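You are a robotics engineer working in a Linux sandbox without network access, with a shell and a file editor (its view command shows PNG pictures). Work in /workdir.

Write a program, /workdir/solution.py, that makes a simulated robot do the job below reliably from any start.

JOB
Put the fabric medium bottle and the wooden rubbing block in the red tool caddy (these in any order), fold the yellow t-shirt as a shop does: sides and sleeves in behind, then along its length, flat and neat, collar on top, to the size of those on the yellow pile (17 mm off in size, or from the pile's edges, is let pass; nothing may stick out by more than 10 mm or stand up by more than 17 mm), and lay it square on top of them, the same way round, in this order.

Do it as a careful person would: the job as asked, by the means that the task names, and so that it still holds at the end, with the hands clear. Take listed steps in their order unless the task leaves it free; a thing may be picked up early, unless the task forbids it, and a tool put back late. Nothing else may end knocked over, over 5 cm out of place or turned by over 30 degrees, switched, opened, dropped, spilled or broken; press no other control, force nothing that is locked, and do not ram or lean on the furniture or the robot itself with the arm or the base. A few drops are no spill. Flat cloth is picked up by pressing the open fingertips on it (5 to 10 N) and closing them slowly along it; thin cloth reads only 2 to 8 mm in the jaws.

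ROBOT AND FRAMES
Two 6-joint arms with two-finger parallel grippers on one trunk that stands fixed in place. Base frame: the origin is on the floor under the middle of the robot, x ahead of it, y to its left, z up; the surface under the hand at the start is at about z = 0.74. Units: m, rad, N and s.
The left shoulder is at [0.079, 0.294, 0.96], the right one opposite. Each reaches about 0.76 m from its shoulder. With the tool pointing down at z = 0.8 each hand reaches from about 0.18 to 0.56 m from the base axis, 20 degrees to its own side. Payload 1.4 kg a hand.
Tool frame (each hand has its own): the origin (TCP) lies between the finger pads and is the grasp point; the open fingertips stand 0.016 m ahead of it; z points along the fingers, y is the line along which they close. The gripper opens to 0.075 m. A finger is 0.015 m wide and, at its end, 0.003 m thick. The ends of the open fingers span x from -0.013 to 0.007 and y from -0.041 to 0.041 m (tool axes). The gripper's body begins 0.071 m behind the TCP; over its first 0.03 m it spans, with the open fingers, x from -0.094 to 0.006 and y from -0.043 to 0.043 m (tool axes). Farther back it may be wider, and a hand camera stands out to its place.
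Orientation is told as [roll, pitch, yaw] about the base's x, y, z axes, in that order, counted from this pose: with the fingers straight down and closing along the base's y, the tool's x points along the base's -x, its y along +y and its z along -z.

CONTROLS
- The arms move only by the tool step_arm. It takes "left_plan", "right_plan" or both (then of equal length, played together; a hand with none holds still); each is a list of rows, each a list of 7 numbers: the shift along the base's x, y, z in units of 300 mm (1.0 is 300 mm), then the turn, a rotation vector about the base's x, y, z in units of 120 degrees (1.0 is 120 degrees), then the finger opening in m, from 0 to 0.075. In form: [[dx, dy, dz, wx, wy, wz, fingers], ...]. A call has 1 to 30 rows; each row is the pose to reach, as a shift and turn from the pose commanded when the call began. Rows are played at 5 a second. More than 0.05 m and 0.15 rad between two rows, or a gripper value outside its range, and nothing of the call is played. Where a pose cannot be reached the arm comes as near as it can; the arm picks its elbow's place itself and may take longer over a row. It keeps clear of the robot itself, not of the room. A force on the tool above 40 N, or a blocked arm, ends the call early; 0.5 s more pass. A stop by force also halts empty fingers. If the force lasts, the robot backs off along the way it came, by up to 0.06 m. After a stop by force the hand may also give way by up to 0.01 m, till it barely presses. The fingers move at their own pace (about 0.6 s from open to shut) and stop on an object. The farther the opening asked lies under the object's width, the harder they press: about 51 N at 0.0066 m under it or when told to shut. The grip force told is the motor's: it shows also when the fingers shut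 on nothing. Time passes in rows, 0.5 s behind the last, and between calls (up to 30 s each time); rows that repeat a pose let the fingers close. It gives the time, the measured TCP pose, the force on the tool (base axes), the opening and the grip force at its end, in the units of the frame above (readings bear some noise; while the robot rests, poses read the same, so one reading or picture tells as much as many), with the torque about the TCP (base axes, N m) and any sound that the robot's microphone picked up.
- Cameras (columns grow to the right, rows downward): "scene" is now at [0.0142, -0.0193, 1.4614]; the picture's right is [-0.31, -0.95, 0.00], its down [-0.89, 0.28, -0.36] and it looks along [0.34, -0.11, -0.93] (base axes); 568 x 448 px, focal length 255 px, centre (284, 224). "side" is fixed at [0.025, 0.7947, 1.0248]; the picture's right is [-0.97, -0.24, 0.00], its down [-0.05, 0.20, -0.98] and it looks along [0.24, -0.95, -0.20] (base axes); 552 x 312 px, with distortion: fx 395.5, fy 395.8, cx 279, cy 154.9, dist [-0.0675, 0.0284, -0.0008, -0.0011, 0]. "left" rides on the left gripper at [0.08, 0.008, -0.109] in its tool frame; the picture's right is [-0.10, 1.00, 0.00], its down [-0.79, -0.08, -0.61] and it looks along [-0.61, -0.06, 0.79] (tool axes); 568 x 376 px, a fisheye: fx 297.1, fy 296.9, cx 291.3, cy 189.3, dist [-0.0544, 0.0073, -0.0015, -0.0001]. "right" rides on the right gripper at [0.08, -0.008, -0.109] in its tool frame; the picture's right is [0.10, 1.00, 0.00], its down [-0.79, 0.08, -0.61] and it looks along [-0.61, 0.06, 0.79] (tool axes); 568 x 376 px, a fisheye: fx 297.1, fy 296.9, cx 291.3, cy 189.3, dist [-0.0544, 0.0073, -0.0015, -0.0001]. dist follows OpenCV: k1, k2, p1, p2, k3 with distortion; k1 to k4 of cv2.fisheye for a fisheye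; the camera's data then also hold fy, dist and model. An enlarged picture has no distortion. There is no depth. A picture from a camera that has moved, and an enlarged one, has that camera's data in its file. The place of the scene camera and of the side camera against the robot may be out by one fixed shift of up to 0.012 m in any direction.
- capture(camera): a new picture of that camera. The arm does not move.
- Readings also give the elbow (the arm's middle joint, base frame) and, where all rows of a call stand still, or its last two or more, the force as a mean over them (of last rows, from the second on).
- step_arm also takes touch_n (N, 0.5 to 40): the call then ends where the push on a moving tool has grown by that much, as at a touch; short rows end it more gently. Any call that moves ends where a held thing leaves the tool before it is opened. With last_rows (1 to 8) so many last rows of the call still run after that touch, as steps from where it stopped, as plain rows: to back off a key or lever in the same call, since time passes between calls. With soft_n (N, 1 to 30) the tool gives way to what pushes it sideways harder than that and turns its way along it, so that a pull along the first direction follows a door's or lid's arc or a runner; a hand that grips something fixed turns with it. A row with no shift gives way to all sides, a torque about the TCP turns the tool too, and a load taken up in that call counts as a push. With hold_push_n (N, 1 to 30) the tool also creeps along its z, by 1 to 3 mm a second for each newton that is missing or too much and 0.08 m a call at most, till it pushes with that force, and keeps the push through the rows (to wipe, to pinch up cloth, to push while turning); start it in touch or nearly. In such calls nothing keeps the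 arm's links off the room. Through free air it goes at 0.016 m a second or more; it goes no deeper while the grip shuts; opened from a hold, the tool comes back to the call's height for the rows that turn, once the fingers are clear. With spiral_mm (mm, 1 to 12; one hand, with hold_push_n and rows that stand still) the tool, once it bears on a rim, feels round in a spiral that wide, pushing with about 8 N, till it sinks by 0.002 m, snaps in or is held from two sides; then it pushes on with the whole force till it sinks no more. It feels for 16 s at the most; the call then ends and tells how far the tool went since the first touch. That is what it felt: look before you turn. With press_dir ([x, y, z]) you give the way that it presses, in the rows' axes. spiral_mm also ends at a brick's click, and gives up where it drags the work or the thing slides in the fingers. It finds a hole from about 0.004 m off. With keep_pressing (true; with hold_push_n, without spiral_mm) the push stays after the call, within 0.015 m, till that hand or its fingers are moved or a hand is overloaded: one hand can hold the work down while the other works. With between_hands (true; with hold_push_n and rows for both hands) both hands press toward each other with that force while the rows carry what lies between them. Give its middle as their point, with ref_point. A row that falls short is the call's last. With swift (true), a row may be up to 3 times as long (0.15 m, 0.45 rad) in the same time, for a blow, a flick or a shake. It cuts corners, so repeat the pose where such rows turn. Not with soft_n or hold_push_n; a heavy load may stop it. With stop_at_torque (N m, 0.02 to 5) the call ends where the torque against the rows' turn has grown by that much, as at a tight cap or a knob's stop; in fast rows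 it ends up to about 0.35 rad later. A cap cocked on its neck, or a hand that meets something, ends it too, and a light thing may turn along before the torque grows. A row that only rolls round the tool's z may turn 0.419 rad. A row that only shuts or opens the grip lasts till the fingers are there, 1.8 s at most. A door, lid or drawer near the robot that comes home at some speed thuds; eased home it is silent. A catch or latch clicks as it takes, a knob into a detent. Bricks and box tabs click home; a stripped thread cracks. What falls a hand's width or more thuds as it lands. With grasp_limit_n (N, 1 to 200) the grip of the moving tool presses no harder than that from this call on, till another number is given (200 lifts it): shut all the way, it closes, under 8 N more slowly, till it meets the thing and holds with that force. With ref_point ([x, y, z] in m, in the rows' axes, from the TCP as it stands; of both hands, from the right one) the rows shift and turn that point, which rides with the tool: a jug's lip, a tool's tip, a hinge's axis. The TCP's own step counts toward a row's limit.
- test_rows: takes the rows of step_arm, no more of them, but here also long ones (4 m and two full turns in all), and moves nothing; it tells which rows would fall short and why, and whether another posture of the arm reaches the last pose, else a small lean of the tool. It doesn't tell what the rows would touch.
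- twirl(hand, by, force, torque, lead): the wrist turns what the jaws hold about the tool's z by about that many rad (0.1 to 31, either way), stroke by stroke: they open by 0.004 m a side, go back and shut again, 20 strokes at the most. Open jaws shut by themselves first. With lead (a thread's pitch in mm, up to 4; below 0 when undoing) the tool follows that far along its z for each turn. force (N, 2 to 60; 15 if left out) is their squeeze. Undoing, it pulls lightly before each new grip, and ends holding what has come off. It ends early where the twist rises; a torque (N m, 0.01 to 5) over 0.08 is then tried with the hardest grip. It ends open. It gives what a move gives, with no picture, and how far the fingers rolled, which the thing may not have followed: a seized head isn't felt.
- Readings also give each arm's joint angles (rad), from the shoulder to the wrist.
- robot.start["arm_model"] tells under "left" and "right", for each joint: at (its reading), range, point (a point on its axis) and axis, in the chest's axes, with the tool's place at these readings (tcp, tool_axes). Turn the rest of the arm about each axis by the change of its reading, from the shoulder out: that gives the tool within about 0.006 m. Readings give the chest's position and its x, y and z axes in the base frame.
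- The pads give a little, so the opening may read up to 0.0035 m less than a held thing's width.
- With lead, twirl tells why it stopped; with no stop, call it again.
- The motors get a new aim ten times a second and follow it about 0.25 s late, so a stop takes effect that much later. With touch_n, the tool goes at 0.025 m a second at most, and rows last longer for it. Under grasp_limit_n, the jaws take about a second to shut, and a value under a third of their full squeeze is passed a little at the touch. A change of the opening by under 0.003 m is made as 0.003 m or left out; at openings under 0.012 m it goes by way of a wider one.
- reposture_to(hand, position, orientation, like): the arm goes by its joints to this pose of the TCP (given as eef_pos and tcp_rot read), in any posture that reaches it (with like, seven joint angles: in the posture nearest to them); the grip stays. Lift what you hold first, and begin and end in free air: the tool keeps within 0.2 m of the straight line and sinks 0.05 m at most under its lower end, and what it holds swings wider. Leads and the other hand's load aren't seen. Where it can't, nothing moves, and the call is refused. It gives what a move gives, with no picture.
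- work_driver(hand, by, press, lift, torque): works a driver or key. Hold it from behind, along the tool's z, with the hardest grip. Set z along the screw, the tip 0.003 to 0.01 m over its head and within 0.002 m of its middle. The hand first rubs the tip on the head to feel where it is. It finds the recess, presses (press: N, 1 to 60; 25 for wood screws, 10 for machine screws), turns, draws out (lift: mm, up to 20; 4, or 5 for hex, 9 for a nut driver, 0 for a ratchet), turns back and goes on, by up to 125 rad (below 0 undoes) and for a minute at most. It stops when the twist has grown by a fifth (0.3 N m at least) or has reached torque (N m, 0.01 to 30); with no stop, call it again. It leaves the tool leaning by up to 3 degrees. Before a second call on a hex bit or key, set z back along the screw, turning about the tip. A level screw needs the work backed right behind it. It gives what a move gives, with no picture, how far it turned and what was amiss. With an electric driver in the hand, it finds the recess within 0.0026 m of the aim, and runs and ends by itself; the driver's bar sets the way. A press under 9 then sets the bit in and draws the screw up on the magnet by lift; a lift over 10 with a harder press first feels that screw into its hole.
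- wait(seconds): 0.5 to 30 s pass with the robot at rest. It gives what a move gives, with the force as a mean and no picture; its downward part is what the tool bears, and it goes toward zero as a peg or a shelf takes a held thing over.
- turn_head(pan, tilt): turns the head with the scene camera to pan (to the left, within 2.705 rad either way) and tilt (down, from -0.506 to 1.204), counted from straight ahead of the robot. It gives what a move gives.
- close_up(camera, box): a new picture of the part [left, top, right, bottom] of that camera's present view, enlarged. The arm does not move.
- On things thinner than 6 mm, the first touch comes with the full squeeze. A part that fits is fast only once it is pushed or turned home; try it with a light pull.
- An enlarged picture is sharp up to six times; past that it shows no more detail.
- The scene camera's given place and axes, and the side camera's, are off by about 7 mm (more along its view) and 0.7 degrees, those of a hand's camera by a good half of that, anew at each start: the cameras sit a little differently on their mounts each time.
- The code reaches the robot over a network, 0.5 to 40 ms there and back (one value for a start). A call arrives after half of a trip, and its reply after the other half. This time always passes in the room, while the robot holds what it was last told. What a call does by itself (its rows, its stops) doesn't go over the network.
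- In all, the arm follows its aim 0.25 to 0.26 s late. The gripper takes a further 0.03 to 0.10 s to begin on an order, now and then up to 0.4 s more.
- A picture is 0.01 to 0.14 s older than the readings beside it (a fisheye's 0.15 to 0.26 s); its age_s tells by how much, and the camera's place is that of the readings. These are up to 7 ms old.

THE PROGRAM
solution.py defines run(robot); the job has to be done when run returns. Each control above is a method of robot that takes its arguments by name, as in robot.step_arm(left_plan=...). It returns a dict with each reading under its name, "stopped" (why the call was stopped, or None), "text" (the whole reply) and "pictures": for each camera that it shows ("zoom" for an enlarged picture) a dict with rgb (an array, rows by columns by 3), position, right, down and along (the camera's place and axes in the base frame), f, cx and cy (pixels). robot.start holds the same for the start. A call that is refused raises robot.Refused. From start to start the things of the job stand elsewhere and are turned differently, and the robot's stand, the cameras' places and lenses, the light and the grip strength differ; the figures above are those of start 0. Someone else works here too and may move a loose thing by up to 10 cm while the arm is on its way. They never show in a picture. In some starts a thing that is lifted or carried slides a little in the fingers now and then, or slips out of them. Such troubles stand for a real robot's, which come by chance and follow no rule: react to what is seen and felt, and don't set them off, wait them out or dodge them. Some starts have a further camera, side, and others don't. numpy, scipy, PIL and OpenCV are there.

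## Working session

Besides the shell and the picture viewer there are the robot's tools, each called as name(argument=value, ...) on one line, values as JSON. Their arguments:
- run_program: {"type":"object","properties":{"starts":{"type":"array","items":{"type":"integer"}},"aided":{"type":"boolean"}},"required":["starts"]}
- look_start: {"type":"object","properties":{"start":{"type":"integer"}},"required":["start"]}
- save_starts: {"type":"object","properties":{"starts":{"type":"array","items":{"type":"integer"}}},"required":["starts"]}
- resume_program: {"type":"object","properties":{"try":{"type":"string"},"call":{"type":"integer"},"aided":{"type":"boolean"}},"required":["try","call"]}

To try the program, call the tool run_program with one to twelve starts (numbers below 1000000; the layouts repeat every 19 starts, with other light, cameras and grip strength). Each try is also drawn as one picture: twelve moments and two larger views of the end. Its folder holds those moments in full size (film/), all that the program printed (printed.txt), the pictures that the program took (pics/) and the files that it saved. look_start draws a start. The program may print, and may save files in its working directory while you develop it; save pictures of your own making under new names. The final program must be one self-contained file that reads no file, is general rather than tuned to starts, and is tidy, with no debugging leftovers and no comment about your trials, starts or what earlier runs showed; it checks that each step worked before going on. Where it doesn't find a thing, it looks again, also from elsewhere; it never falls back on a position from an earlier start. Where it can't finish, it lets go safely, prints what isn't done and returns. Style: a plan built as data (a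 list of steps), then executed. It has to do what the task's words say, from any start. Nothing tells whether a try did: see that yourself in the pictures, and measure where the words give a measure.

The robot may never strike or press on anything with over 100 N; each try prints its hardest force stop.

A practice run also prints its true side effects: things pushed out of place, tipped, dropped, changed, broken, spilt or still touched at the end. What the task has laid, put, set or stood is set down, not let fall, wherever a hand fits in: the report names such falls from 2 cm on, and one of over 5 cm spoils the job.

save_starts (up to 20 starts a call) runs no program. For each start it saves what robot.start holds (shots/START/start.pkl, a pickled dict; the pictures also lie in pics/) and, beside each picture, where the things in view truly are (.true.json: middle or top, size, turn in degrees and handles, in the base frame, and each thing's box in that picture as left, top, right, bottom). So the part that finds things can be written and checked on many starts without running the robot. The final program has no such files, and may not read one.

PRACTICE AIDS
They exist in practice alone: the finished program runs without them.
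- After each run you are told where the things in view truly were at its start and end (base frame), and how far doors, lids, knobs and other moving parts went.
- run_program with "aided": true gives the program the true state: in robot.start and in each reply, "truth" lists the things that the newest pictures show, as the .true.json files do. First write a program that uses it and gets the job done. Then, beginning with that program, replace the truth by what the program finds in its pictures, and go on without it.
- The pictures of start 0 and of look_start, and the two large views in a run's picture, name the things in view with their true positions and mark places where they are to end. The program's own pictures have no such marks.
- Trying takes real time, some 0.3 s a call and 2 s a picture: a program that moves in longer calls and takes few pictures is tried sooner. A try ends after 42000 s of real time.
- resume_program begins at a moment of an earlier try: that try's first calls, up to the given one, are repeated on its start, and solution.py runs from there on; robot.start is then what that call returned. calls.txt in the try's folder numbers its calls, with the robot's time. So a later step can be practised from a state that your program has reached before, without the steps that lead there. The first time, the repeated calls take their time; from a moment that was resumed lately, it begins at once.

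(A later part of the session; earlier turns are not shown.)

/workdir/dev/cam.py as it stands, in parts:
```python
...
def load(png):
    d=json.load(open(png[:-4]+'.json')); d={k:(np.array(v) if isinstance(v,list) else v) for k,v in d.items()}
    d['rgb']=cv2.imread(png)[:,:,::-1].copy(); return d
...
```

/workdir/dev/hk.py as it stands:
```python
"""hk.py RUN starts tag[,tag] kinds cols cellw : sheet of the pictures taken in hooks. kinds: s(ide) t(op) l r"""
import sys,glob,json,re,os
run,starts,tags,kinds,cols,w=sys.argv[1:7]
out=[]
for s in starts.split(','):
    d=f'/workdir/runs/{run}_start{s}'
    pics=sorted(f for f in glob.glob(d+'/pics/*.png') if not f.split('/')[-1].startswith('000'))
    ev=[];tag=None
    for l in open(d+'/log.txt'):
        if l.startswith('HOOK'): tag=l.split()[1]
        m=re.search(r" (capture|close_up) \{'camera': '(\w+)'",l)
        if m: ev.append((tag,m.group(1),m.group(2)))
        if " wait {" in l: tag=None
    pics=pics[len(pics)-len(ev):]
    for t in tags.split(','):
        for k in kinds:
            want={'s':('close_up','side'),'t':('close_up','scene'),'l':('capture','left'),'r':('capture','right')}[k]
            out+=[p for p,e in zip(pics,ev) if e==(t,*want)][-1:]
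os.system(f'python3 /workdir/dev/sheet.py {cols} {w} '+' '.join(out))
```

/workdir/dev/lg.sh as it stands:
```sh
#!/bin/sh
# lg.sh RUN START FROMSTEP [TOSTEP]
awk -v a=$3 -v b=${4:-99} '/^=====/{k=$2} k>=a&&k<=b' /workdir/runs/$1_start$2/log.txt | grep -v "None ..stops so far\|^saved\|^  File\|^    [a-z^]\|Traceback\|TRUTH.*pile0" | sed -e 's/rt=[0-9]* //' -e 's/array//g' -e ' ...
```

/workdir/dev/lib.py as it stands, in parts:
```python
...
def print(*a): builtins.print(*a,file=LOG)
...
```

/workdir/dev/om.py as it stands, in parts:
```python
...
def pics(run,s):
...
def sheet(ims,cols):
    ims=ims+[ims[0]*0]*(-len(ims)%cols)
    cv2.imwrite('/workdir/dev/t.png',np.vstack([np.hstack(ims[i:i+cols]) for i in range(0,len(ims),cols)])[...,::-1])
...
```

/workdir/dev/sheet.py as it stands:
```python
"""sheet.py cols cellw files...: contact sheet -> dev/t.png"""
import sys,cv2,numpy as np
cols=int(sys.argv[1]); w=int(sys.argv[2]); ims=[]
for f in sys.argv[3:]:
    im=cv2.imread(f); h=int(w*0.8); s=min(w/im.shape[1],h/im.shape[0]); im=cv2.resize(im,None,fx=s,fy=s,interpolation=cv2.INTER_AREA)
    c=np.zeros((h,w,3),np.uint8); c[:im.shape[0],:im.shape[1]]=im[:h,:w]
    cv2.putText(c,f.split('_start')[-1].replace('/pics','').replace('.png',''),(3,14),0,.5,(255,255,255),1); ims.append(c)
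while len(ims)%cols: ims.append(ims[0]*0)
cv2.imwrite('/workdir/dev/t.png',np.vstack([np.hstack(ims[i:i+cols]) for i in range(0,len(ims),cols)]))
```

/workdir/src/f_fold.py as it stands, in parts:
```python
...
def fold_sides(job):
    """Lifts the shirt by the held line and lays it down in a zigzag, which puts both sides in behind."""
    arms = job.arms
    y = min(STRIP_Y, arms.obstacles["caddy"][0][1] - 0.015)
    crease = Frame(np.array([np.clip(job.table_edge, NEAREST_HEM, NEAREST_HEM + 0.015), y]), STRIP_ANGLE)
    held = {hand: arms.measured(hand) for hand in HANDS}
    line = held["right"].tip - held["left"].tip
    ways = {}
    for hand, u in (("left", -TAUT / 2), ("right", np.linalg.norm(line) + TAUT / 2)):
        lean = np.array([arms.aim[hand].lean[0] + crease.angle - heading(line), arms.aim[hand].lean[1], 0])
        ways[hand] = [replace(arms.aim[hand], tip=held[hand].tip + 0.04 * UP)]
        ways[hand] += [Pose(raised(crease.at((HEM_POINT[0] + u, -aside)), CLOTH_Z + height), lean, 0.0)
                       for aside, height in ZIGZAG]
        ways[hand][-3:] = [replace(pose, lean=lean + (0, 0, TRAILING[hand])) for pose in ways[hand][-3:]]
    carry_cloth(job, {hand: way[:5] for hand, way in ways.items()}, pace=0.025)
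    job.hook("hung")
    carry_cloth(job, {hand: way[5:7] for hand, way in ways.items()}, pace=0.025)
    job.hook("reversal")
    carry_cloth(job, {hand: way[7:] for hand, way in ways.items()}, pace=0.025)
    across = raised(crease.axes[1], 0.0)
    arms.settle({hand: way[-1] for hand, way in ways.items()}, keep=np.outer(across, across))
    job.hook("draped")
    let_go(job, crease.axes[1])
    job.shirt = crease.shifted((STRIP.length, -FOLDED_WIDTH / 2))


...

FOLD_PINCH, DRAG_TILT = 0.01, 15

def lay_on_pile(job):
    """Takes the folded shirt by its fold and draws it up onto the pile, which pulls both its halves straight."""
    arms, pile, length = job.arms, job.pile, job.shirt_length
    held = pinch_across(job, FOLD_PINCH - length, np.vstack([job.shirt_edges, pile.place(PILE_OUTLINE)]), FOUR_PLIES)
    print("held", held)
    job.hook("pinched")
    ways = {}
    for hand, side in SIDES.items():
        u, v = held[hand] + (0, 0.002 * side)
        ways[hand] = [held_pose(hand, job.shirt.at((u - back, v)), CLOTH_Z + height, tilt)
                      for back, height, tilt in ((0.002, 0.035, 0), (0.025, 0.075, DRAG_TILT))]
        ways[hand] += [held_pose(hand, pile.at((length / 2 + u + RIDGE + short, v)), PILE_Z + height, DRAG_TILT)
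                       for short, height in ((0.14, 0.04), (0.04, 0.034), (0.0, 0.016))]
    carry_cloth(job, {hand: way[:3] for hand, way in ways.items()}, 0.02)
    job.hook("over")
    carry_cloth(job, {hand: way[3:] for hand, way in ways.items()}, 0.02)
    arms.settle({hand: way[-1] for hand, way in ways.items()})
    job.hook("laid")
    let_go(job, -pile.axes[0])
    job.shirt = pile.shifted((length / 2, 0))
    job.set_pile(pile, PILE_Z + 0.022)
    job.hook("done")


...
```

```bash
cd /workdir; W=170 dev/lg.sh 032 10 7 | cut -c1-175 | head -120
```

```text
===== 7 slide the shirt outward
#151 look<shirt_points close_up
 > measure_packet (Frame(origin=([ 0.4692, -0.0954]), angle=-6.138169776078655), np.float64(0.2330348829412373))
#153 t=165.3 move<slide n=16 R p=[ 0.3479 -0.0882 0.7921] e=[-2 -6 2] lean=[-6 32 -1] F=[-0.9, -0.2, 2.2] w=0.0747 g=0.0
#154 t=166.0 slide<push_shirt_out n=1 R p=[ 0.3469 -0.0914 0.7675] e=[-3 -9 0] lean=[-7 31 3] F=[0.1, -1.0, 2.8] w=0.0747 g=0.0
#155 t=167.2 touch_down<slide n=3 R p=[ 0.3508 -0.0849 0.7606] e=[ 1 -2 6] lean=[-6 32 5] F=[-0.5, 0.1, 4.6] w=0.0747 g=0.3
#156 t=168.3 touch_down<slide n=3 R p=[ 0.3518 -0.085 0.756 ] e=[ 2 -2 6] lean=[-6 33 5] F=[-1.8, -1.3, 10.5] w=0.0747 g=0.6
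#157 t=169.4 touch_down<slide n=3 R p=[ 0.3524 -0.0848 0.7565] e=[ 3 -2 6] lean=[-6 33 5] F=[0.9, 1.7, 5.9] w=0.0747 g=0.4
#158 t=172.6 slide<push_shirt_out n=13 R p=[ 0.6156 -0.0714 0.7566] e=[9 2 6] lean=[-4 35 6] F=[-8.8, -2.7, 7.8] w=0.0747 g=0.0
#159 t=173.3 slide<push_shirt_out n=1 R p=[ 0.6147 -0.0722 0.7571] e=[15 5 6] lean=[-3 36 7] F=[6.2, 4.9, 6.1] w=0.0747 g=0.1
#160 t=174.1 slide<push_shirt_out n=1 R p=[ 0.6109 -0.0745 0.7573] e=[18 7 6] lean=[-3 36 7] F=[6.5, 5.5, 3.9] w=0.0747 g=0.0
#161 t=175.8 slide<push_shirt_out n=6 R p=[ 0.6137 -0.0745 0.7921] e=[ 3 0 -9] lean=[-3 33 6] F=[8.4, 4.2, -2.2] w=0.0747 g=0.0
#163 t=179.4 move<park n=15 R p=[ 0.422 -0.4247 1.2764] e=[ 2 -5 -4] lean=[-17 81 0] F=[-0.5, 1.1, -3.7] w=0.0447 g=0.1
#164 t=180.2 park<slide reposture_to {'hand': 'right', 'position': [0.400699964719932, -0.4090491111985559, 1.2970386481178457], 'orientation': [1.942890293094024e-16, -1
#165 look<shirt_points close_up
 > measure_packet (Frame(origin=([ 0.7345, -0.0742]), angle=-4.437081021726499), np.float64(0.23767897207299463))
HOOK pushed
#166 push_shirt_out capture
#167 push_shirt_out close_up
#168 t=181.5 push_shirt_out wait {'seconds': 0.5}
TRUTH pushed yellow t-shirt {'centre': [0.6, -0.061, 0.753], 'corners': [[0.502, -0.152, 0.761], [0.705, -0.156, 0.747], [0.712, 0.039, 0.749], [0.513, 0.036, 0.752]], 't
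errors {'left': ([ 11.5, -10.4, -1.2, 0.5, -0.4, 0.5, 2.8, -0.4, -0.6]), 'right': ([10. , -1. , -0.3, -0.1, 0.1, 0. , 3.7, 2.3, 0.2])}
TRUTH (last seen) yellow t-shirt {'centre': [0.6, -0.061, 0.753], 'corners': [[0.502, -0.152, 0.761], [0.705, -0.156, 0.747], [0.712, 0.039, 0.749], [0.513, 0.036, 0.752]
===== 8 draw the pile within reach of both hands
#169 look<see_print close_up
 > register (([21.5, 12.7, -0. , 0. , -0. , -2.5]), 586)
 > see_pile Frame(origin=([ 0.368 , -0.5464]), angle=np.float64(-5.820513718484203))
#171 t=185.4 move<slide n=14 R p=[ 0.365 -0.5421 0.8207] e=[-3 4 3] lean=[-6 0 1] F=[-1.0, 1.3, 1.7] w=0.0747 g=0.0
#172 t=186.2 slide<fetch_pile n=1 R p=[ 0.3654 -0.5433 0.7974] e=[-3 3 2] lean=[-6 0 0] F=[0.3, -0.1, 2.2] w=0.0747 g=0.0
#173 t=187.3 touch_down<slide n=3 R p=[ 0.3669 -0.5444 0.7858] e=[-1 2 6] lean=[-6 0 0] F=[-2.1, -0.4, 3.0] w=0.0747 g=0.0
#174 t=188.4 touch_down<slide n=3 R p=[ 0.3669 -0.546 0.7792] e=[-1 0 6] lean=[-6 0 -1] F=[1.3, -1.0, 6.6] w=0.0747 g=0.1
#175 t=189.6 touch_down<slide n=3 R p=[ 0.3664 -0.5465 0.777 ] e=[-2 0 6] lean=[-6 0 -1] F=[1.6, -0.3, 10.7] w=0.0747 g=0.1
#176 t=190.7 touch_down<slide n=3 R p=[ 0.3664 -0.5466 0.7769] e=[-2 0 6] lean=[-6 0 -1] F=[1.0, -0.1, 11.5] w=0.0747 g=0.0
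#177 t=194.3 slide<fetch_pile n=15 R p=[ 0.3286 -0.2785 0.7791] e=[ -9 -15 6] lean=[-2 -2 -4] F=[3.7, -6.3, 13.6] w=0.0741 g=0.1
#178 t=197.2 slide<fetch_pile n=12 R p=[ 0.3537 -0.0466 0.7808] e=[ -8 -16 6] lean=[-2 -1 -4] F=[-3.7, -6.8, 10.5] w=0.0744 g=0.1
#179 t=198.9 slide<fetch_pile n=6 R p=[ 0.3548 -0.0456 0.8202] e=[ 1 1 -5] lean=[-4 0 -1] F=[1.4, 0.2, -3.1] w=0.0747 g=0.0
#181 t=202.6 move<park n=15 R p=[ 0.4139 -0.4218 1.2716] e=[-6 -2 -8] lean=[-16 79 1] F=[-1.9, 1.1, -4.5] w=0.0447 g=0.0
#182 t=203.3 park<slide reposture_to {'hand': 'right', 'position': [0.400699964719932, -0.4090491111985559, 1.2970386481178457], 'orientation': [1.942890293094024e-16, -1
#183 look<see_print close_up
 > register (([-0.1, 6.2, 0. , -0. , -0. , -1.9]), 810)
 > see_pile Frame(origin=([ 0.3491, -0.0527]), angle=np.float64(-0.6543527146346235))
errors {'left': ([ 11.5, -10.4, -1.2, 0.5, -0.4, 0.5, 2.8, -0.4, -0.6]), 'right': ([10. , -1. , -0.3, -0.1, 0.1, 0. , 3.7, 2.3, 0.2])}
TRUTH (last seen) yellow t-shirt {'centre': [0.6, -0.061, 0.753], 'corners': [[0.502, -0.152, 0.761], [0.705, -0.156, 0.747], [0.712, 0.039, 0.749], [0.513, 0.036, 0.752]
TRUTH (last seen) pile {'centre': [0.351, -0.051, 0.771], 'yaw': -91.0, 'tilt': 0}
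===== 9 lay the shirt on the pile
#185 t=208.6 move<approach n=19 L p=[ 0.5071 -0.0023 0.81 ] e=[-5 -1 0] lean=[-99 39 -1] F=[3.1, -0.9, 0.6] w=0.0453 g=0.0
#185 t=208.6 move<approach n=19 R p=[ 0.5058 -0.1112 0.8116] e=[3 0 2] lean=[77 36 0] F=[-7.6, -1.2, -0.6] w=0.0447 g=0.0
#186 sight<home_in capture
 > register (([-6.4, 2.4, 1.3, 0.3, 0.7, -0.2]), 368)
#187 sight<home_in capture
 > register (([-1.4, 0.8, 1.3, 0.1, 0.1, -0.1]), 460)
#189 t=209.8 move<approach n=2 L p=[ 0.5161 -0.0004 0.7912] e=[0 1 3] lean=[-98 38 0] F=[-6.3, 2.3, 2.2] w=0.0453 g=0.2
#189 t=209.8 move<approach n=2 R p=[ 0.4985 -0.1121 0.7898] e=[-2 0 3] lean=[77 36 1] F=[-1.0, 0.1, 2.6] w=0.0447 g=0.0
#190 t=210.7 press_on<pinch n=2 L p=[0.5101 0.0001 0.7581] e=[-6 1 0] lean=[-98 38 2] F=[8.2, -2.1, 1.9] w=0.0453 g=0.0
#190 t=210.7 press_on<pinch n=2 R p=[ 0.4962 -0.1118 0.7588] e=[-5 0 2] lean=[78 36 -2] F=[-1.3, -0.5, 3.0] w=0.0447 g=0.0
#191 t=211.9 touch_down<press_on n=3 L p=[ 0.5144 -0.0021 0.7554] e=[-2 -1 6] lean=[-98 39 3] F=[-4.1, 2.6, 5.6] w=0.0453 g=0.1
#191 t=211.9 touch_down<press_on n=3 R p=[ 0.5 -0.1106 0.7533] e=[-1 1 6] lean=[78 36 -3] F=[-1.4, -1.7, 6.4] w=0.0447 g=0.1
#192 t=213.0 touch_down<press_on n=3 L p=[ 0.5154 -0.0022 0.7492] e=[-1 -1 6] lean=[-98 39 3] F=[-4.2, 2.4, 8.3] w=0.0453 g=0.1
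#192 t=213.0 touch_down<press_on n=3 R p=[ 0.5011 -0.1102 0.7489] e=[0 1 6] lean=[78 36 -3] F=[-4.5, -1.3, 8.6] w=0.0447 g=0.0
#193 sight<pinch capture
 > register (([ 0.1, 0.1, -0. , 0.1, -0.1, -0. ]), 54)
#194 sight<pinch capture
 > register (([ 0.8, 0.2, 0.7, 0.1, -0.3, 0. ]), 76)
misses {'left': ([ 0.0036, -0.0005, 0. ]), 'right': ([-0.0022, 0.0012, 0. ])}
#195 t=214.0 pinch<pinch_across n=1 L p=[ 0.519 -0.0033 0.7692] e=[ 3 -2 -4] lean=[-98 39 4] F=[1.3, -1.0, -2.6] w=0.0453 g=0.0
#195 t=214.0 pinch<pinch_across n=1 R p=[ 0.5038 -0.1098 0.7729] e=[3 2 0] lean=[78 37 -3] F=[0.5, 0.4, -3.1] w=0.0447 g=0.0
#197 t=215.2 move<approach n=3 L p=[0.5157 0.0012 0.7893] e=[3 2 1] lean=[-98 38 1] F=[-0.6, 0.2, 2.7] w=0.0453 g=0.1
#197 t=215.2 move<approach n=3 R p=[ 0.5043 -0.1138 0.7893] e=[ 1 -1 3] lean=[77 35 -1] F=[-5.4, -1.2, 0.7] w=0.0447 g=0.0
#198 t=216.2 press_on<pinch n=2 L p=[0.508 0.0017 0.7543] e=[-5 2 -4] lean=[-98 38 1] F=[9.1, -3.8, -1.2] w=0.0453 g=0.1
#198 t=216.2 press_on<pinch n=2 R p=[ 0.5007 -0.1133 0.7599] e=[-2 0 4] lean=[78 36 -1] F=[-1.2, 0.5, 2.8] w=0.0447 g=0.2
#199 t=217.4 touch_down<press_on n=3 L p=[0.5101 0.0005 0.7518] e=[-3 1 6] lean=[-98 38 2] F=[-1.8, 1.4, 4.5] w=0.0453 g=0.0
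#199 t=217.4 touch_down<press_on n=3 R p=[ 0.5021 -0.1124 0.7514] e=[-1 0 6] lean=[78 36 -2] F=[-5.7, -1.8, 3.9] w=0.0447 g=0.1
#200 t=218.5 touch_down<press_on n=3 L p=[ 0.5113 -0.0007 0.75 ] e=[-1 0 6] lean=[-98 38 2] F=[-8.0, 3.7, 8.5] w=0.0453 g=0.0
#200 t=218.5 touch_down<press_on n=3 R p=[ 0.5027 -0.1123 0.7498] e=[0 1 6] lean=[78 36 -2] F=[-6.2, -3.1, 8.5] w=0.0447 g=0.0
#201 t=219.7 touch_down<press_on n=3 L p=[ 0.5114 -0.0009 0.7492] e=[-1 0 6] lean=[-98 38 2] F=[-7.3, 3.6, 6.9] w=0.0453 g=0.0
#201 t=219.7 touch_down<press_on n=3 R p=[ 0.503 -0.1123 0.7489] e=[0 1 6] lean=[78 36 -2] F=[0.0, -0.9, 8.7] w=0.0447 g=0.0
#202 sight<pinch capture
 > register (([ 0.5, -0.4, 0.9, -0.2, -0.2, -0.1]), 60)
#203 sight<pinch capture
 > register (([ 0.7, 1. , 1.6, 0.2, -0.4, 0.2]), 150)
misses {'left': ([-0.0003, 0.0008, 0. ]), 'right': ([-0.0002, -0.0009, 0. ])}
#204 t=221.6 grip<pinch n=1 L p=[ 0.5165 -0.0041 0.7478] e=[ 4 -3 6] lean=[-98 39 4] F=[0.8, -0.5, 7.4] w=0.0018 g=57.2
#204 t=221.6 grip<pinch n=1 R p=[ 0.5081 -0.1109 0.7478] e=[5 2 6] lean=[78 37 -3] F=[-1.8, -1.2, 8.9] w=0.0036 g=56.8
#205 t=222.6 pinch<pinch_across n=2 L p=[ 0.5172 -0.0033 0.7773] e=[ 4 -3 -5] lean=[-98 39 4] F=[0.0, 0.0, -2.1] w=0.0501 g=0.0
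#207 t=223.7 move<approach n=2 L p=[ 0.5152 -0.0008 0.7886] e=[2 0 1] lean=[-98 38 1] F=[-6.7, 2.1, 1.0] w=0.0501 g=0.1
#208 t=224.7 press_on<pinch n=2 L p=[0.5069 0.0012 0.7554] e=[-6 2 -3] lean=[-98 38 1] F=[8.1, -2.0, -1.4] w=0.0501 g=0.0
#209 t=225.8 touch_down<press_on n=3 L p=[ 0.5104 -0.0005 0.7515] e=[-2 0 6] lean=[-98 38 2] F=[-6.6, 3.3, 2.9] w=0.0501 g=0.0
#210 t=226.9 touch_down<press_on n=3 L p=[ 0.5124 -0.002 0.7472] e=[ 0 -1 6] lean=[-98 39 3] F=[-1.9, 1.2, 7.6] w=0.0501 g=0.0
#211 t=228.1 touch_down<press_on n=3 L p=[ 0.513 -0.0031 0.7492] e=[ 0 -2 6] lean=[-98 39 3] F=[-3.1, 1.9, 8.2] w=0.0501 g=0.1
#212 sight<pinch capture
 > register (([-1. , 0.6, -1.2, 0.3, 0.3, 0.1]), 116)
misses {'left': ([ 0.0013, -0.0014, 0. ]), 'right': ([-0.0002, -0.0009, 0. ])}
#213 t=229.0 pinch<pinch_across n=1 L p=[ 0.5143 -0.0031 0.7688] e=[ 2 -2 -4] lean=[-98 39 3] F=[0.5, -0.5, -2.8] w=0.0501 g=0.1
#215 t=230.1 move<approach n=3 L p=[0.5141 0.0013 0.7887] e=[3 1 1] lean=[-98 38 1] F=[-6.8, 1.8, 1.5] w=0.0501 g=0.0
#216 t=231.1 press_on<pinch n=2 L p=[0.5039 0.0027 0.7538] e=[-7 2 -4] lean=[-98 38 1] F=[10.4, -3.7, -3.0] w=0.0501 g=0.0
#217 t=232.2 touch_down<press_on n=3 L p=[0.5095 0.0007 0.7517] e=[-2 0 6] lean=[-98 38 2] F=[-1.2, 1.1, 3.0] w=0.0501 g=0.2
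#218 t=233.6 touch_down<press_on n=3 L p=[ 0.5112 -0.0022 0.7473] e=[ 0 -3 6] lean=[-98 39 3] F=[1.5, 1.0, 7.8] w=0.0501 g=0.0
#219 t=234.7 touch_down<press_on n=3 L p=[ 0.5113 -0.0025 0.7492] e=[ 0 -3 6] lean=[-98 39 3] F=[-3.8, 2.5, 8.5] w=0.0501 g=0.1
#220 sight<pinch capture
 > register (([-0.6, -0.2, -0.1, -0. , 0.1, -0. ]), 104)
misses {'left': ([-0.0005, -0.0008, 0. ]), 'right': ([-0.0002, -0.0009, 0. ])}
#221 t=236.7 grip<pinch n=1 L p=[ 0.5152 -0.0044 0.7467] e=[ 4 -5 6] lean=[-98 39 4] F=[-8.3, 5.1, 8.8] w=0.0 g=43.5
#222 t=237.7 pinch<pinch_across n=2 L p=[ 0.5136 -0.0021 0.7756] e=[ 2 -3 -5] lean=[-98 39 3] F=[0.1, -0.1, -3.6] w=0.0555 g=0.0
#224 t=238.7 move<approach n=2 L p=[0.5152 0.0014 0.7864] e=[ 4 1 -2] lean=[-98 38 1] F=[-11.0, 3.3, 0.8] w=0.0555 g=0.0
#225 t=239.7 press_on<pinch n=2 L p=[0.5074 0.0018 0.7551] e=[-4 1 -3] lean=[-98 38 1] F=[4.5, -0.9, -0.3] w=0.0555 g=0.0
#226 t=240.8 touch_down<press_on n=3 L p=[0.5102 0.0005 0.7505] e=[-1 0 6] lean=[-98 38 2] F=[-5.1, 2.6, 4.9] w=0.0552 g=0.0
#227 t=242.0 touch_down<press_on n=3 L p=[ 0.5122 -0.0016 0.7482] e=[ 1 -2 6] lean=[-98 39 3] F=[-4.8, 2.5, 9.0] w=0.0552 g=0.0
#228 t=243.1 touch_down<press_on n=3 L p=[ 0.5125 -0.002 0.7492] e=[ 1 -3 6] lean=[-98 39 3] F=[-4.8, 2.2, 7.6] w=0.0552 g=0.0
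#229 sight<pinch capture
 > register (([-0.3, 0. , -0.2, 0.1, 0. , -0. ]), 116)
misses {'left': ([ 0.0007, -0.0002, 0. ]), 'right': ([-0.0002, -0.0009, 0. ])}
#230 t=245.0 grip<pinch n=1 L p=[ 0.5175 -0.005 0.7487] e=[ 6 -6 6] lean=[-98 40 4] F=[7.2, -0.8, 8.5] w=0.0 g=44.4
#231 t=245.9 pinch<pinch_across n=2 L p=[ 0.5139 -0.002 0.7772] e=[ 3 -3 -6] lean=[-98 39 3] F=[1.6, -1.1, -2.7] w=0.0603 g=0.0
#233 t=246.9 move<approach n=2 L p=[0.5156 0.0011 0.787 ] e=[ 4 0 -1] lean=[-98 38 1] F=[-10.4, 3.0, 0.9] w=0.0603 g=0.0
#234 t=247.8 press_on<pinch n=2 L p=[0.5065 0.0018 0.7546] e=[-5 1 -3] lean=[-98 38 1] F=[6.8, -2.1, 0.0] w=0.0603 g=0.1
#235 t=249.1 touch_down<press_on n=3 L p=[ 0.5105 -0.0007 0.7513] e=[-1 -1 6] lean=[-98 39 2] F=[3.4, -0.4, 5.8] w=0.0603 g=0.1
#236 t=250.2 touch_down<press_on n=3 L p=[ 0.5111 -0.0017 0.7492] e=[ 0 -2 6] lean=[-98 39 2] F=[0.6, -0.1, 7.2] w=0.0603 g=0.0
#237 sight<pinch capture
 > register (([-0.5, -0.1, -0.1, 0. , 0.1, -0. ]), 126)
misses {'left': ([-0.0006, -0. , 0. ]), 'right': ([-0.0002, -0.0009, 0. ])}
```

View /workdir/runs/032_start10/film.png

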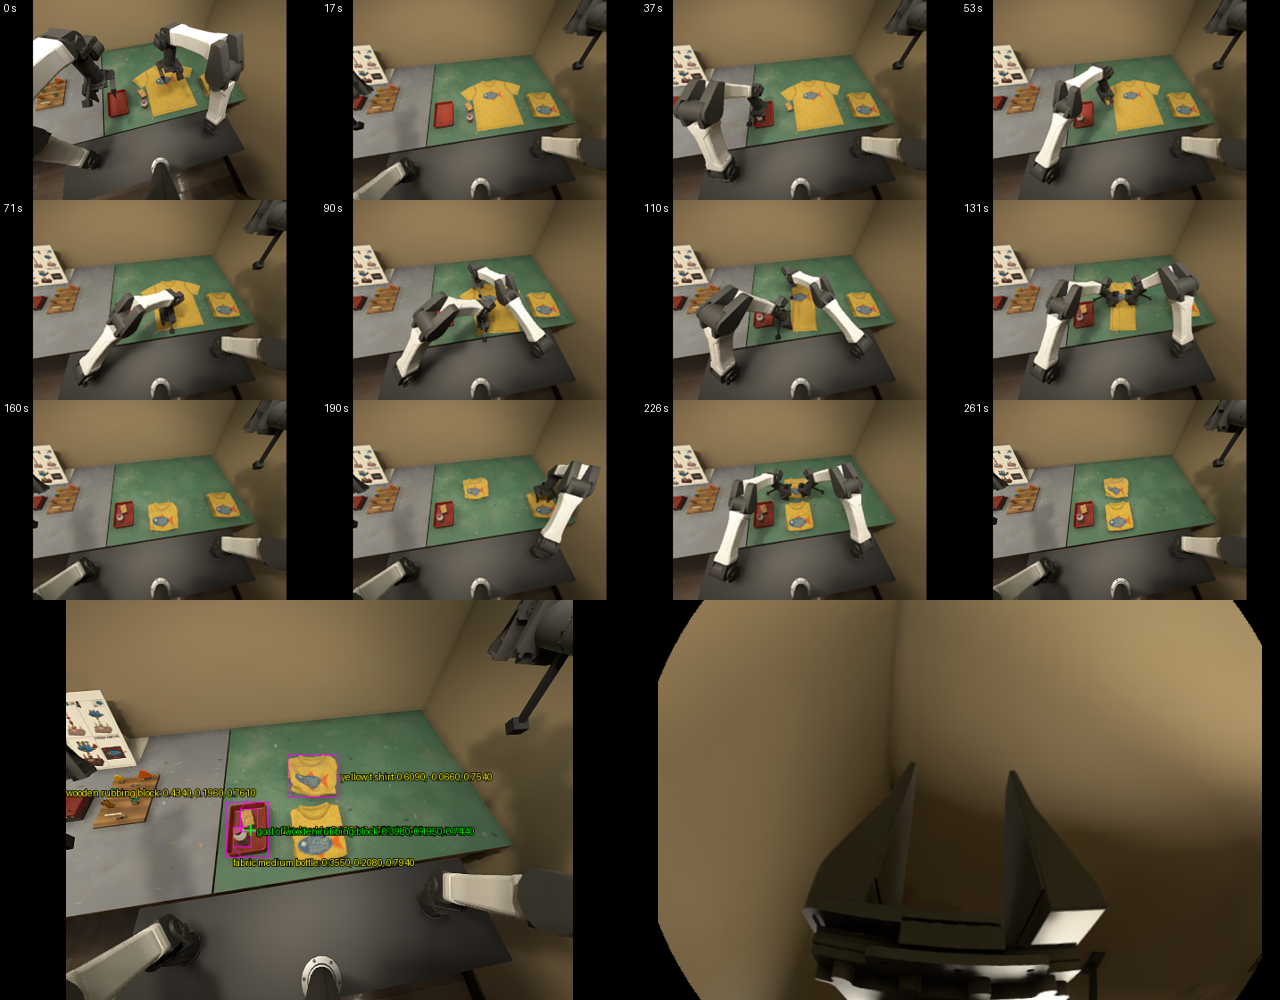

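```bash
cd /workdir; python3 - <<'E'
import sys; sys.path.insert(0,'dev')
from om import *
P=pics('032','10')
import os
sel=[p for p,e in P if e[0]=='9' or e[1]=='pushed' and e[3]=='close_up']
print([p.split('/')[-1] for p in sel])
os.system('python3 dev/sheet.py 3 540 '+' '.join([sel[i] for i in (0,1,2,5,6,7,9,10,-1)]))
E
```

```text
['194_zoom.png', '215_left.png', '216_right.png', '222_left.png', '223_right.png', '232_left.png', '233_right.png', '243_left.png', '251_left.png', '261_left.png', '269_left.png', '278_zoom.png']
```

View /workdir/dev/t.png

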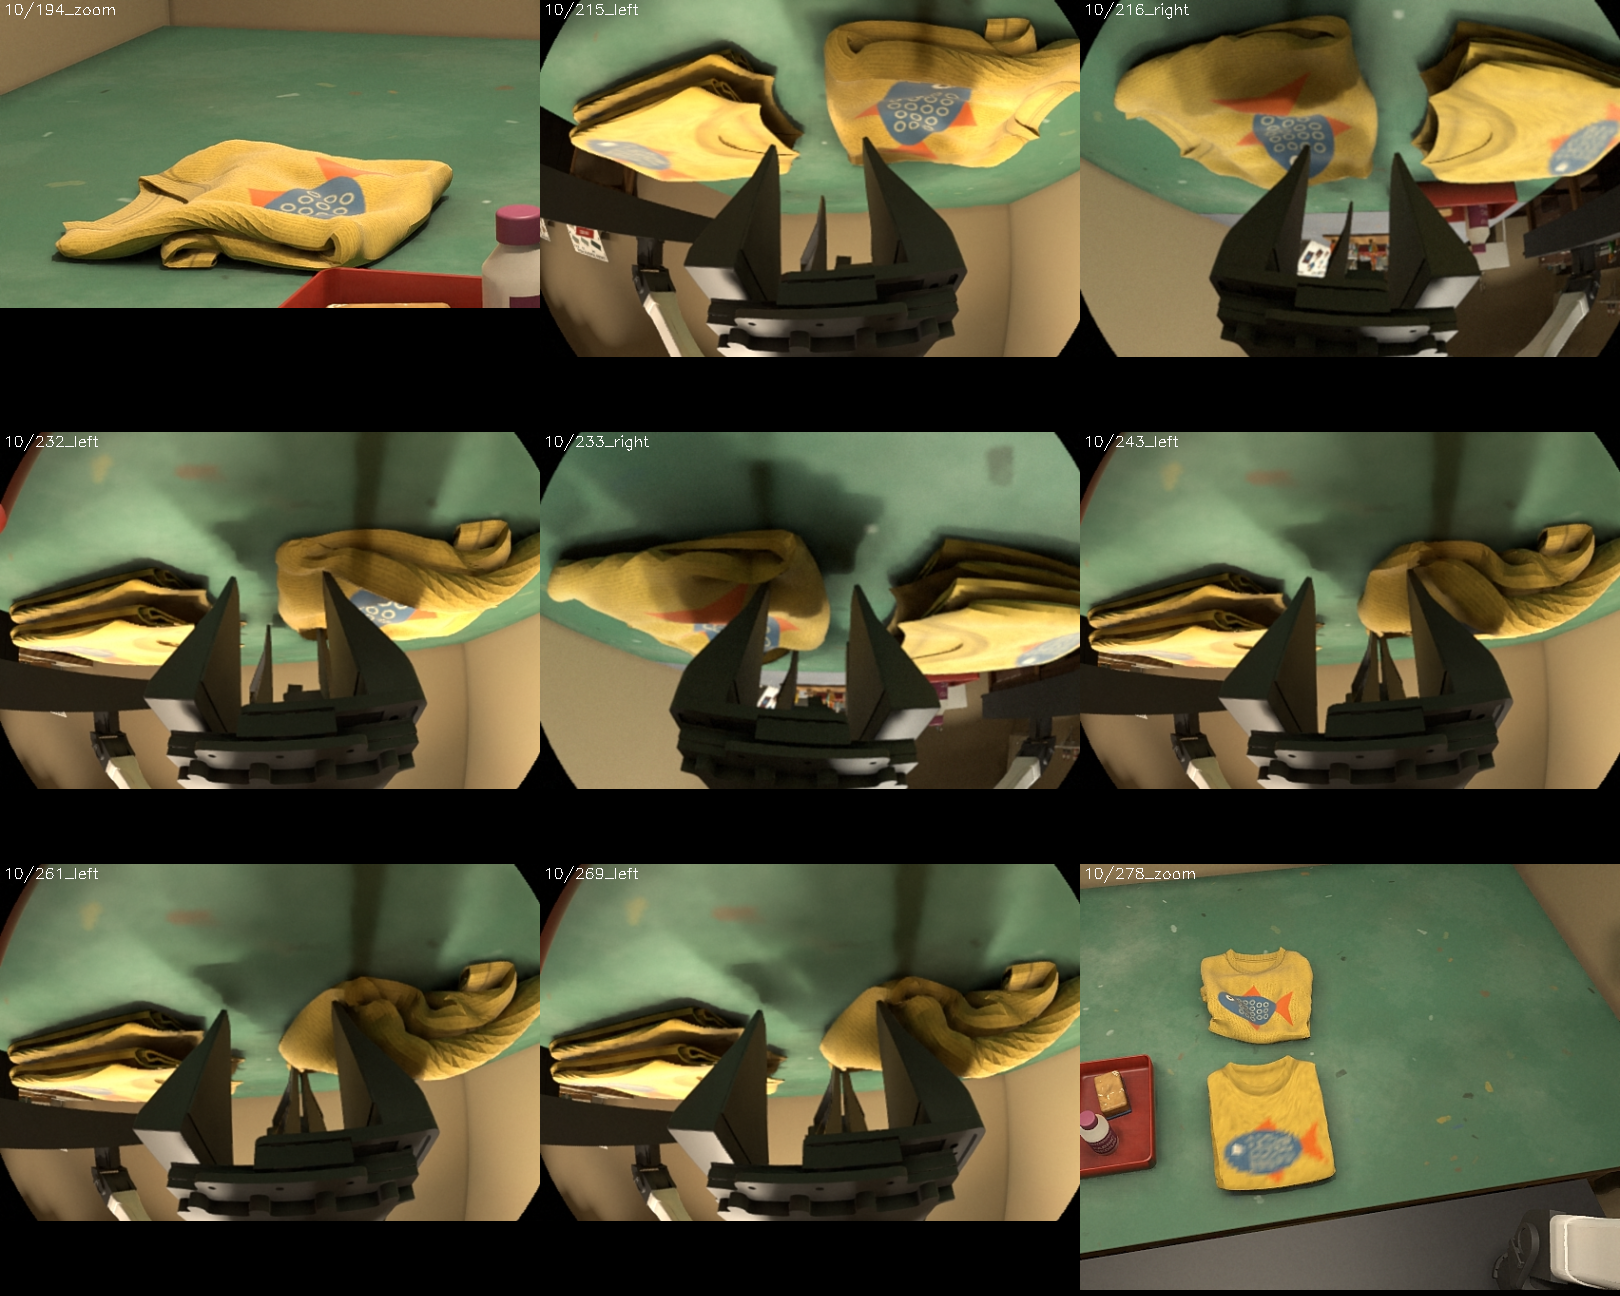

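```bash
cd /workdir; grep -o "^#[0-9]* t=[0-9.]* rt=[0-9]* [a-z_<]*" runs/032_start10/log.txt | uniq | awk 'NR%5==1'; grep saved runs/032_start10/log.txt; head -3 runs/032_start10/calls.txt; wc -l runs/032_start10/calls.txt
```

```text
#153 t=165.3 rt=8 move<slide
#158 t=172.6 rt=165 slide<push_shirt_out
#164 t=180.2 rt=234 park<slide
#174 t=188.4 rt=255 touch_down<slide
#179 t=198.9 rt=295 slide<fetch_pile
#190 t=210.7 rt=335 press_on<pinch
#198 t=216.2 rt=429 press_on<pinch
#205 t=222.6 rt=576 pinch<pinch_across
#211 t=228.1 rt=725 touch_down<press_on
#218 t=233.6 rt=850 touch_down<press_on
#225 t=239.7 rt=977 press_on<pinch
#231 t=245.9 rt=1097 pinch<pinch_across
#238 t=252.4 rt=1228 grip<pinch
#244 t=260.7 rt=1334 park
saved 7 at call 168
saved 8 at call 183
1 0.2 s test_rows
2 3.4 s step_arm
3 4.1 s reposture_to
245 runs/032_start10/calls.txt
```

```bash
cd /workdir; sed -i 's/^FOLD_PINCH, DRAG_TILT = 0.01, 15/FOLD_PINCH, DRAG_TILT = 0.025, 15/; s/pile.place(PILE_OUTLINE)\]), FOUR_PLIES)/pile.place(PILE_OUTLINE)]), ONE_PLY)/' src/f_fold.py; sh dev/build.sh; grep -n "FOLD_PINCH" main.py
```

```text
1278:FOLD_PINCH, DRAG_TILT = 0.025, 15
1284:    held = pinch_across(job, FOLD_PINCH - length, np.vstack([job.shirt_edges, pile.place(PILE_OUTLINE)]), ONE_PLY)
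```

resume_program(try="031_start10", call=150, aided=true)

```text
start 10: the program ran to its end; ended at 244 s after 76 calls; force stops 0; side effects: tee pile was pushed out of place; picture: runs/033_start10/film.png
truly, at the start (base frame, m): fabric medium bottle middle [0.328, 0.014, 0.79], turned -85.0 degrees; tool caddy top [0.398, 0.195, 0.744], turned -90.0 degrees; wooden rubbing block middle [0.43, 0.013, 0.757], turned -71.0 degrees; yellow t-shirt middle [0.474, -0.19, 0.742], its own corners (two of the hem, then the upper outer ends) [[0.243, -0.023, 0.742], [0.243, -0.356, 0.742], [0.589, -0.442, 0.743], [0.589, 0.062, 0.743]], the middle of its top edge [0.677, -0.19, 0.742], 100% lying open; red tool caddy middle [0.398, 0.195, 0.76], turned -90.0 degrees; folded yellow t-shirt middle [0.368, -0.542, 0.771], turned -95.0 degrees; folded yellow t-shirt middle [0.378, -0.544, 0.75], turned -98.0 degrees
truly, at the end (base frame, m): fabric medium bottle middle [0.355, 0.208, 0.794], turned -62.0 degrees; tool caddy top [0.398, 0.195, 0.744], turned -90.0 degrees; wooden rubbing block middle [0.434, 0.196, 0.761], turned -77.0 degrees; yellow t-shirt middle [0.363, -0.055, 0.792], its own corners (two of the hem, then the upper outer ends) [[0.452, -0.017, 0.791], [0.456, -0.1, 0.79], [0.417, -0.047, 0.787], [0.416, -0.085, 0.795]], the middle of its top edge [0.473, -0.062, 0.779], 30% lying open; red tool caddy middle [0.398, 0.195, 0.76], turned -90.0 degrees
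```

```bash
cd /workdir; W=400 dev/lg.sh 033 10 9 | grep -v "touch_down\|approach\|press_on\|sight\|close_up\|register" | cut -c1-330;  python3 dev/hk.py 033 10 pinched,over,laid,done st 3 540
```

```text
===== 9 lay the shirt on the pile
misses {'left': ([ 0.0065, -0.0007, 0. ]), 'right': ([-0.002 , 0.0015, 0. ])}
#194 t=214.0 pinch<pinch_across n=1 L p=[ 0.5368 -0.005 0.7683] e=[ 3 -2 -5] lean=[-98 39 4] F=[1.0, -1.0, -3.7] w=0.0453 g=0.2
#194 t=214.0 pinch<pinch_across n=1 R p=[ 0.5197 -0.1106 0.772 ] e=[ 3 2 -1] lean=[78 37 -4] F=[0.1, -0.6, -3.0] w=0.0447 g=0.0
misses {'left': ([ 0.0017, -0.0017, 0. ]), 'right': ([ 0.0003, -0.0003, 0. ])}
held {'left': ([-0.2038, 0.0497]), 'right': ([-0.207 , -0.0532])}
HOOK pinched
#203 t=225.2 grip<pinch n=1 L p=[ 0.535 -0.0094 0.7507] e=[ 6 -7 6] lean=[-99 40 6] F=[-5.2, 2.3, 8.5] w=0.0078 g=21.6
#203 t=225.2 grip<pinch n=1 R p=[ 0.5242 -0.1117 0.7485] e=[5 3 6] lean=[78 37 -3] F=[-5.8, -2.1, 8.7] w=0.0054 g=57.0
#205 t=226.3 lay_on_pile wait {'seconds': 0.5}
TRUTH pinched yellow t-shirt {'centre': [0.601, -0.063, 0.752], 'corners': [[0.511, -0.148, 0.753], [0.702, -0.158, 0.748], [0.709, 0.037, 0.749], [0.531, 0.029, 0.746]], 'top_z': 0.777, 'own_corners': [[0.623, -0.029, 0.741], [0.617, -0.101, 0.741], [0.652, -0.054, 0.743], [0.658, -0.095, 0.752]], 'lies_open': 0.28, 'neck': [0.
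TRUTH pinched pile {'centre': [0.352, -0.051, 0.771], 'yaw': -90.0, 'tilt': 0}
HOOK over
#207 t=228.9 move<carry_cloth n=10 L p=[ 0.4202 -0.0008 0.8137] e=[-3 0 -6] lean=[-99 38 14] F=[5.4, -1.9, -2.5] w=0.0078 g=20.7
#207 t=228.9 move<carry_cloth n=10 R p=[ 0.4129 -0.1078 0.8159] e=[-6 0 -4] lean=[ 79 36 -14] F=[5.6, 1.2, -1.6] w=0.0054 g=56.8
#209 t=230.0 lay_on_pile wait {'seconds': 0.5}
TRUTH over yellow t-shirt {'centre': [0.486, -0.055, 0.775], 'corners': [[0.403, -0.144, 0.817], [0.585, -0.148, 0.747], [0.591, 0.045, 0.748], [0.419, 0.039, 0.809]], 'top_z': 0.837, 'own_corners': [[0.504, -0.021, 0.742], [0.498, -0.095, 0.741], [0.531, -0.046, 0.743], [0.538, -0.086, 0.752]], 'lies_open': 0.27, 'neck': [0.602
TRUTH over pile {'centre': [0.352, -0.051, 0.771], 'yaw': -90.0, 'tilt': 0}
#211 t=232.5 move<carry_cloth n=9 L p=[ 0.2866 -0.0014 0.793 ] e=[ 4 -2 -3] lean=[-99 38 16] F=[4.6, -2.3, -0.4] w=0.0078 g=21.0
#211 t=232.5 move<carry_cloth n=9 R p=[ 0.277 -0.1053 0.7943] e=[-2 1 -2] lean=[ 79 36 -14] F=[3.9, 1.5, -0.7] w=0.0054 g=57.0
HOOK laid
#212 t=233.2 settle<lay_on_pile n=1 L p=[ 0.2848 -0.0018 0.7954] e=[ 4 -4 -3] lean=[-98 38 16] F=[5.5, -3.9, -2.5] w=0.0078 g=20.6
#215 t=234.3 lay_on_pile wait {'seconds': 0.5}
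TRUTH laid yellow t-shirt {'centre': [0.365, -0.056, 0.792], 'corners': [[0.266, -0.141, 0.804], [0.46, -0.151, 0.799], [0.466, 0.045, 0.787], [0.283, 0.041, 0.791]], 'top_z': 0.819, 'own_corners': [[0.455, -0.019, 0.791], [0.457, -0.102, 0.79], [0.419, -0.049, 0.787], [0.417, -0.086, 0.796]], 'lies_open': 0.28, 'neck': [0.475, 
TRUTH laid pile {'centre': [0.343, -0.049, 0.771], 'yaw': -92.0, 'tilt': 0}
#217 t=235.6 move<let_go n=1 L p=[ 0.275 -0.0001 0.7952] e=[ 3 -2 -3] lean=[-98 38 15] F=[3.2, -2.6, -2.0] w=0.0237 g=0.4
#217 t=235.6 move<let_go n=1 R p=[ 0.2699 -0.1078 0.7939] e=[-1 -2 -2] lean=[ 79 36 -15] F=[4.0, 1.6, 0.3] w=0.0243 g=0.1
#219 t=236.6 move<let_go n=2 L p=[ 0.2674 -0.0022 0.825 ] e=[ 3 -4 -3] lean=[-98 39 16] F=[1.0, -0.1, -3.6] w=0.0237 g=0.1
#219 t=236.6 move<let_go n=2 R p=[ 0.2662 -0.1019 0.8274] e=[4 4 1] lean=[ 78 37 -16] F=[1.0, 0.1, -3.9] w=0.0243 g=0.1
#221 t=241.6 move<park n=20 L p=[0.3788 0.4172 1.1126] e=[-1 -3 -7] lean=[14 59 0] F=[-3.0, -2.1, -4.4] w=0.0447 g=0.0
#221 t=241.6 move<park n=20 R p=[ 0.4191 -0.418 1.2762] e=[-1 2 -4] lean=[-14 79 0] F=[1.0, -0.6, 3.6] w=0.0453 g=0.1
#222 t=242.3 park<let_go reposture_to {'hand': 'left', 'position': [0.3694569773202035, 0.42507844726179933, 1.141042014217312], 'orientation': [-2.7755575615628914e-17, -1.0471975511965974, 0.26179938779914946], 'like': [-0.452, -0.408, 0.0, 1.843, 0.681, 1.398, -0.106]}
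#223 t=243.1 park<let_go reposture_to {'hand': 'right', 'position': [0.4022156756699225, -0.41039456798336943, 1.3004769520452057], 'orientation': [1.942890293094024e-16, -1.3962634015954636, -0.2617993877991496], 'like': [-0.351, -0.286, 0.0, 1.354, 0.691, 1.475, -0.026]}
HOOK done
#226 t=244.2 lay_on_pile wait {'seconds': 0.5}
TRUTH done yellow t-shirt {'centre': [0.363, -0.055, 0.792], 'corners': [[0.268, 0.037, 0.799], [0.26, -0.148, 0.792], [0.461, -0.148, 0.799], [0.463, 0.047, 0.787]], 'top_z': 0.819, 'own_corners': [[0.452, -0.017, 0.791], [0.456, -0.1, 0.79], [0.417, -0.047, 0.787], [0.416, -0.085, 0.795]], 'lies_open': 0.3, 'neck': [0.473, -0.
TRUTH done pile {'centre': [0.343, -0.049, 0.771], 'yaw': -92.0, 'tilt': 0}
errors {'left': ([ 7.5, -10.3, -6.3, 0.7, -0.6, 0.3, 3. , -0.6, -0.2]), 'right': ([ 9. , -1.4, -4. , -0. , 0. , -0.1, 3.9, 2. , 0.4])}
TRUTH (last seen) yellow t-shirt {'centre': [0.363, -0.055, 0.792], 'corners': [[0.268, 0.037, 0.799], [0.26, -0.148, 0.792], [0.461, -0.148, 0.799], [0.463, 0.047, 0.787]], 'top_z': 0.819, 'own_corners': [[0.452, -0.017, 0.791], [0.456, -0.1, 0.79], [0.417, -0.047, 0.787], [0.416, -0.085, 0.795]], 'lies_open': 0.3, 'neck': [0.4
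TRUTH (last seen) pile {'centre': [0.343, -0.049, 0.771], 'yaw': -92.0, 'tilt': 0}
```

View /workdir/dev/t.png

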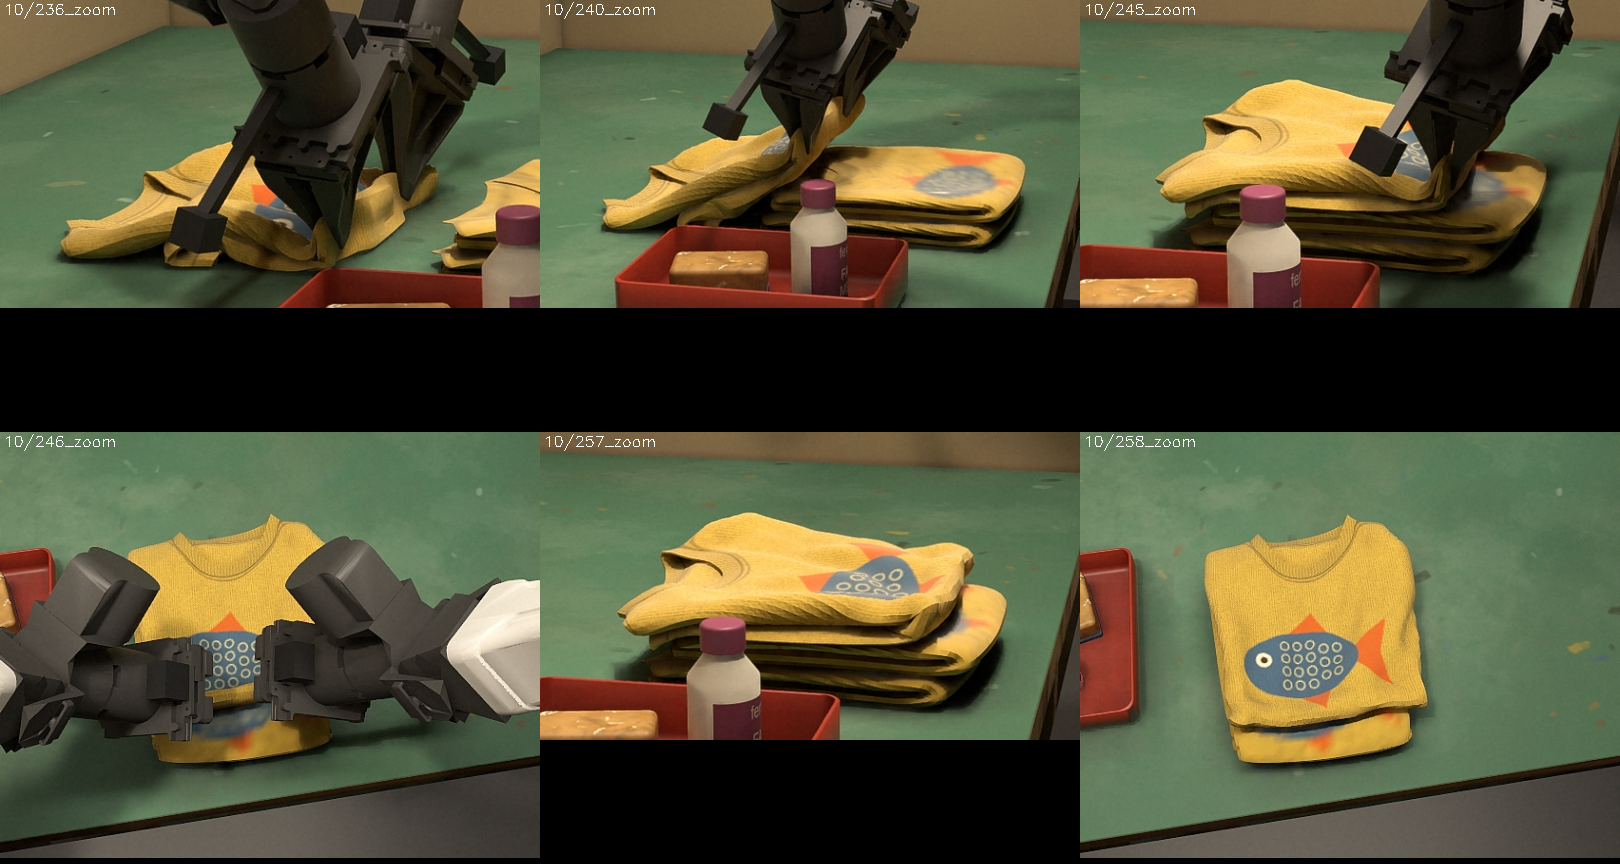

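```bash
cd /workdir; python3 - <<'E'
import sys; sys.path.insert(0,'dev')
from om import *
ims=[]
for s in '1,2,10,13,18,4'.split(','):
    f=[p for p,e in pics('031',s) if e[1]=='reversal' and e[3:]==('close_up','side')]
    if not f: continue
    im=np.ascontiguousarray(load(f[0])['rgb']); h,w=im.shape[:2]; print(im.shape)
    im=cv2.resize(im[int(h*.2):,int(w*.1):int(w*.62)],(520,440)); cv2.putText(im,s,(3,14),0,.5,(255,255,255),1); ims.append(im)
sheet(ims,3)
E
```

```text
(315, 552, 3)
(315, 552, 3)
(315, 552, 3)
(315, 552, 3)
(315, 552, 3)
(315, 552, 3)
```

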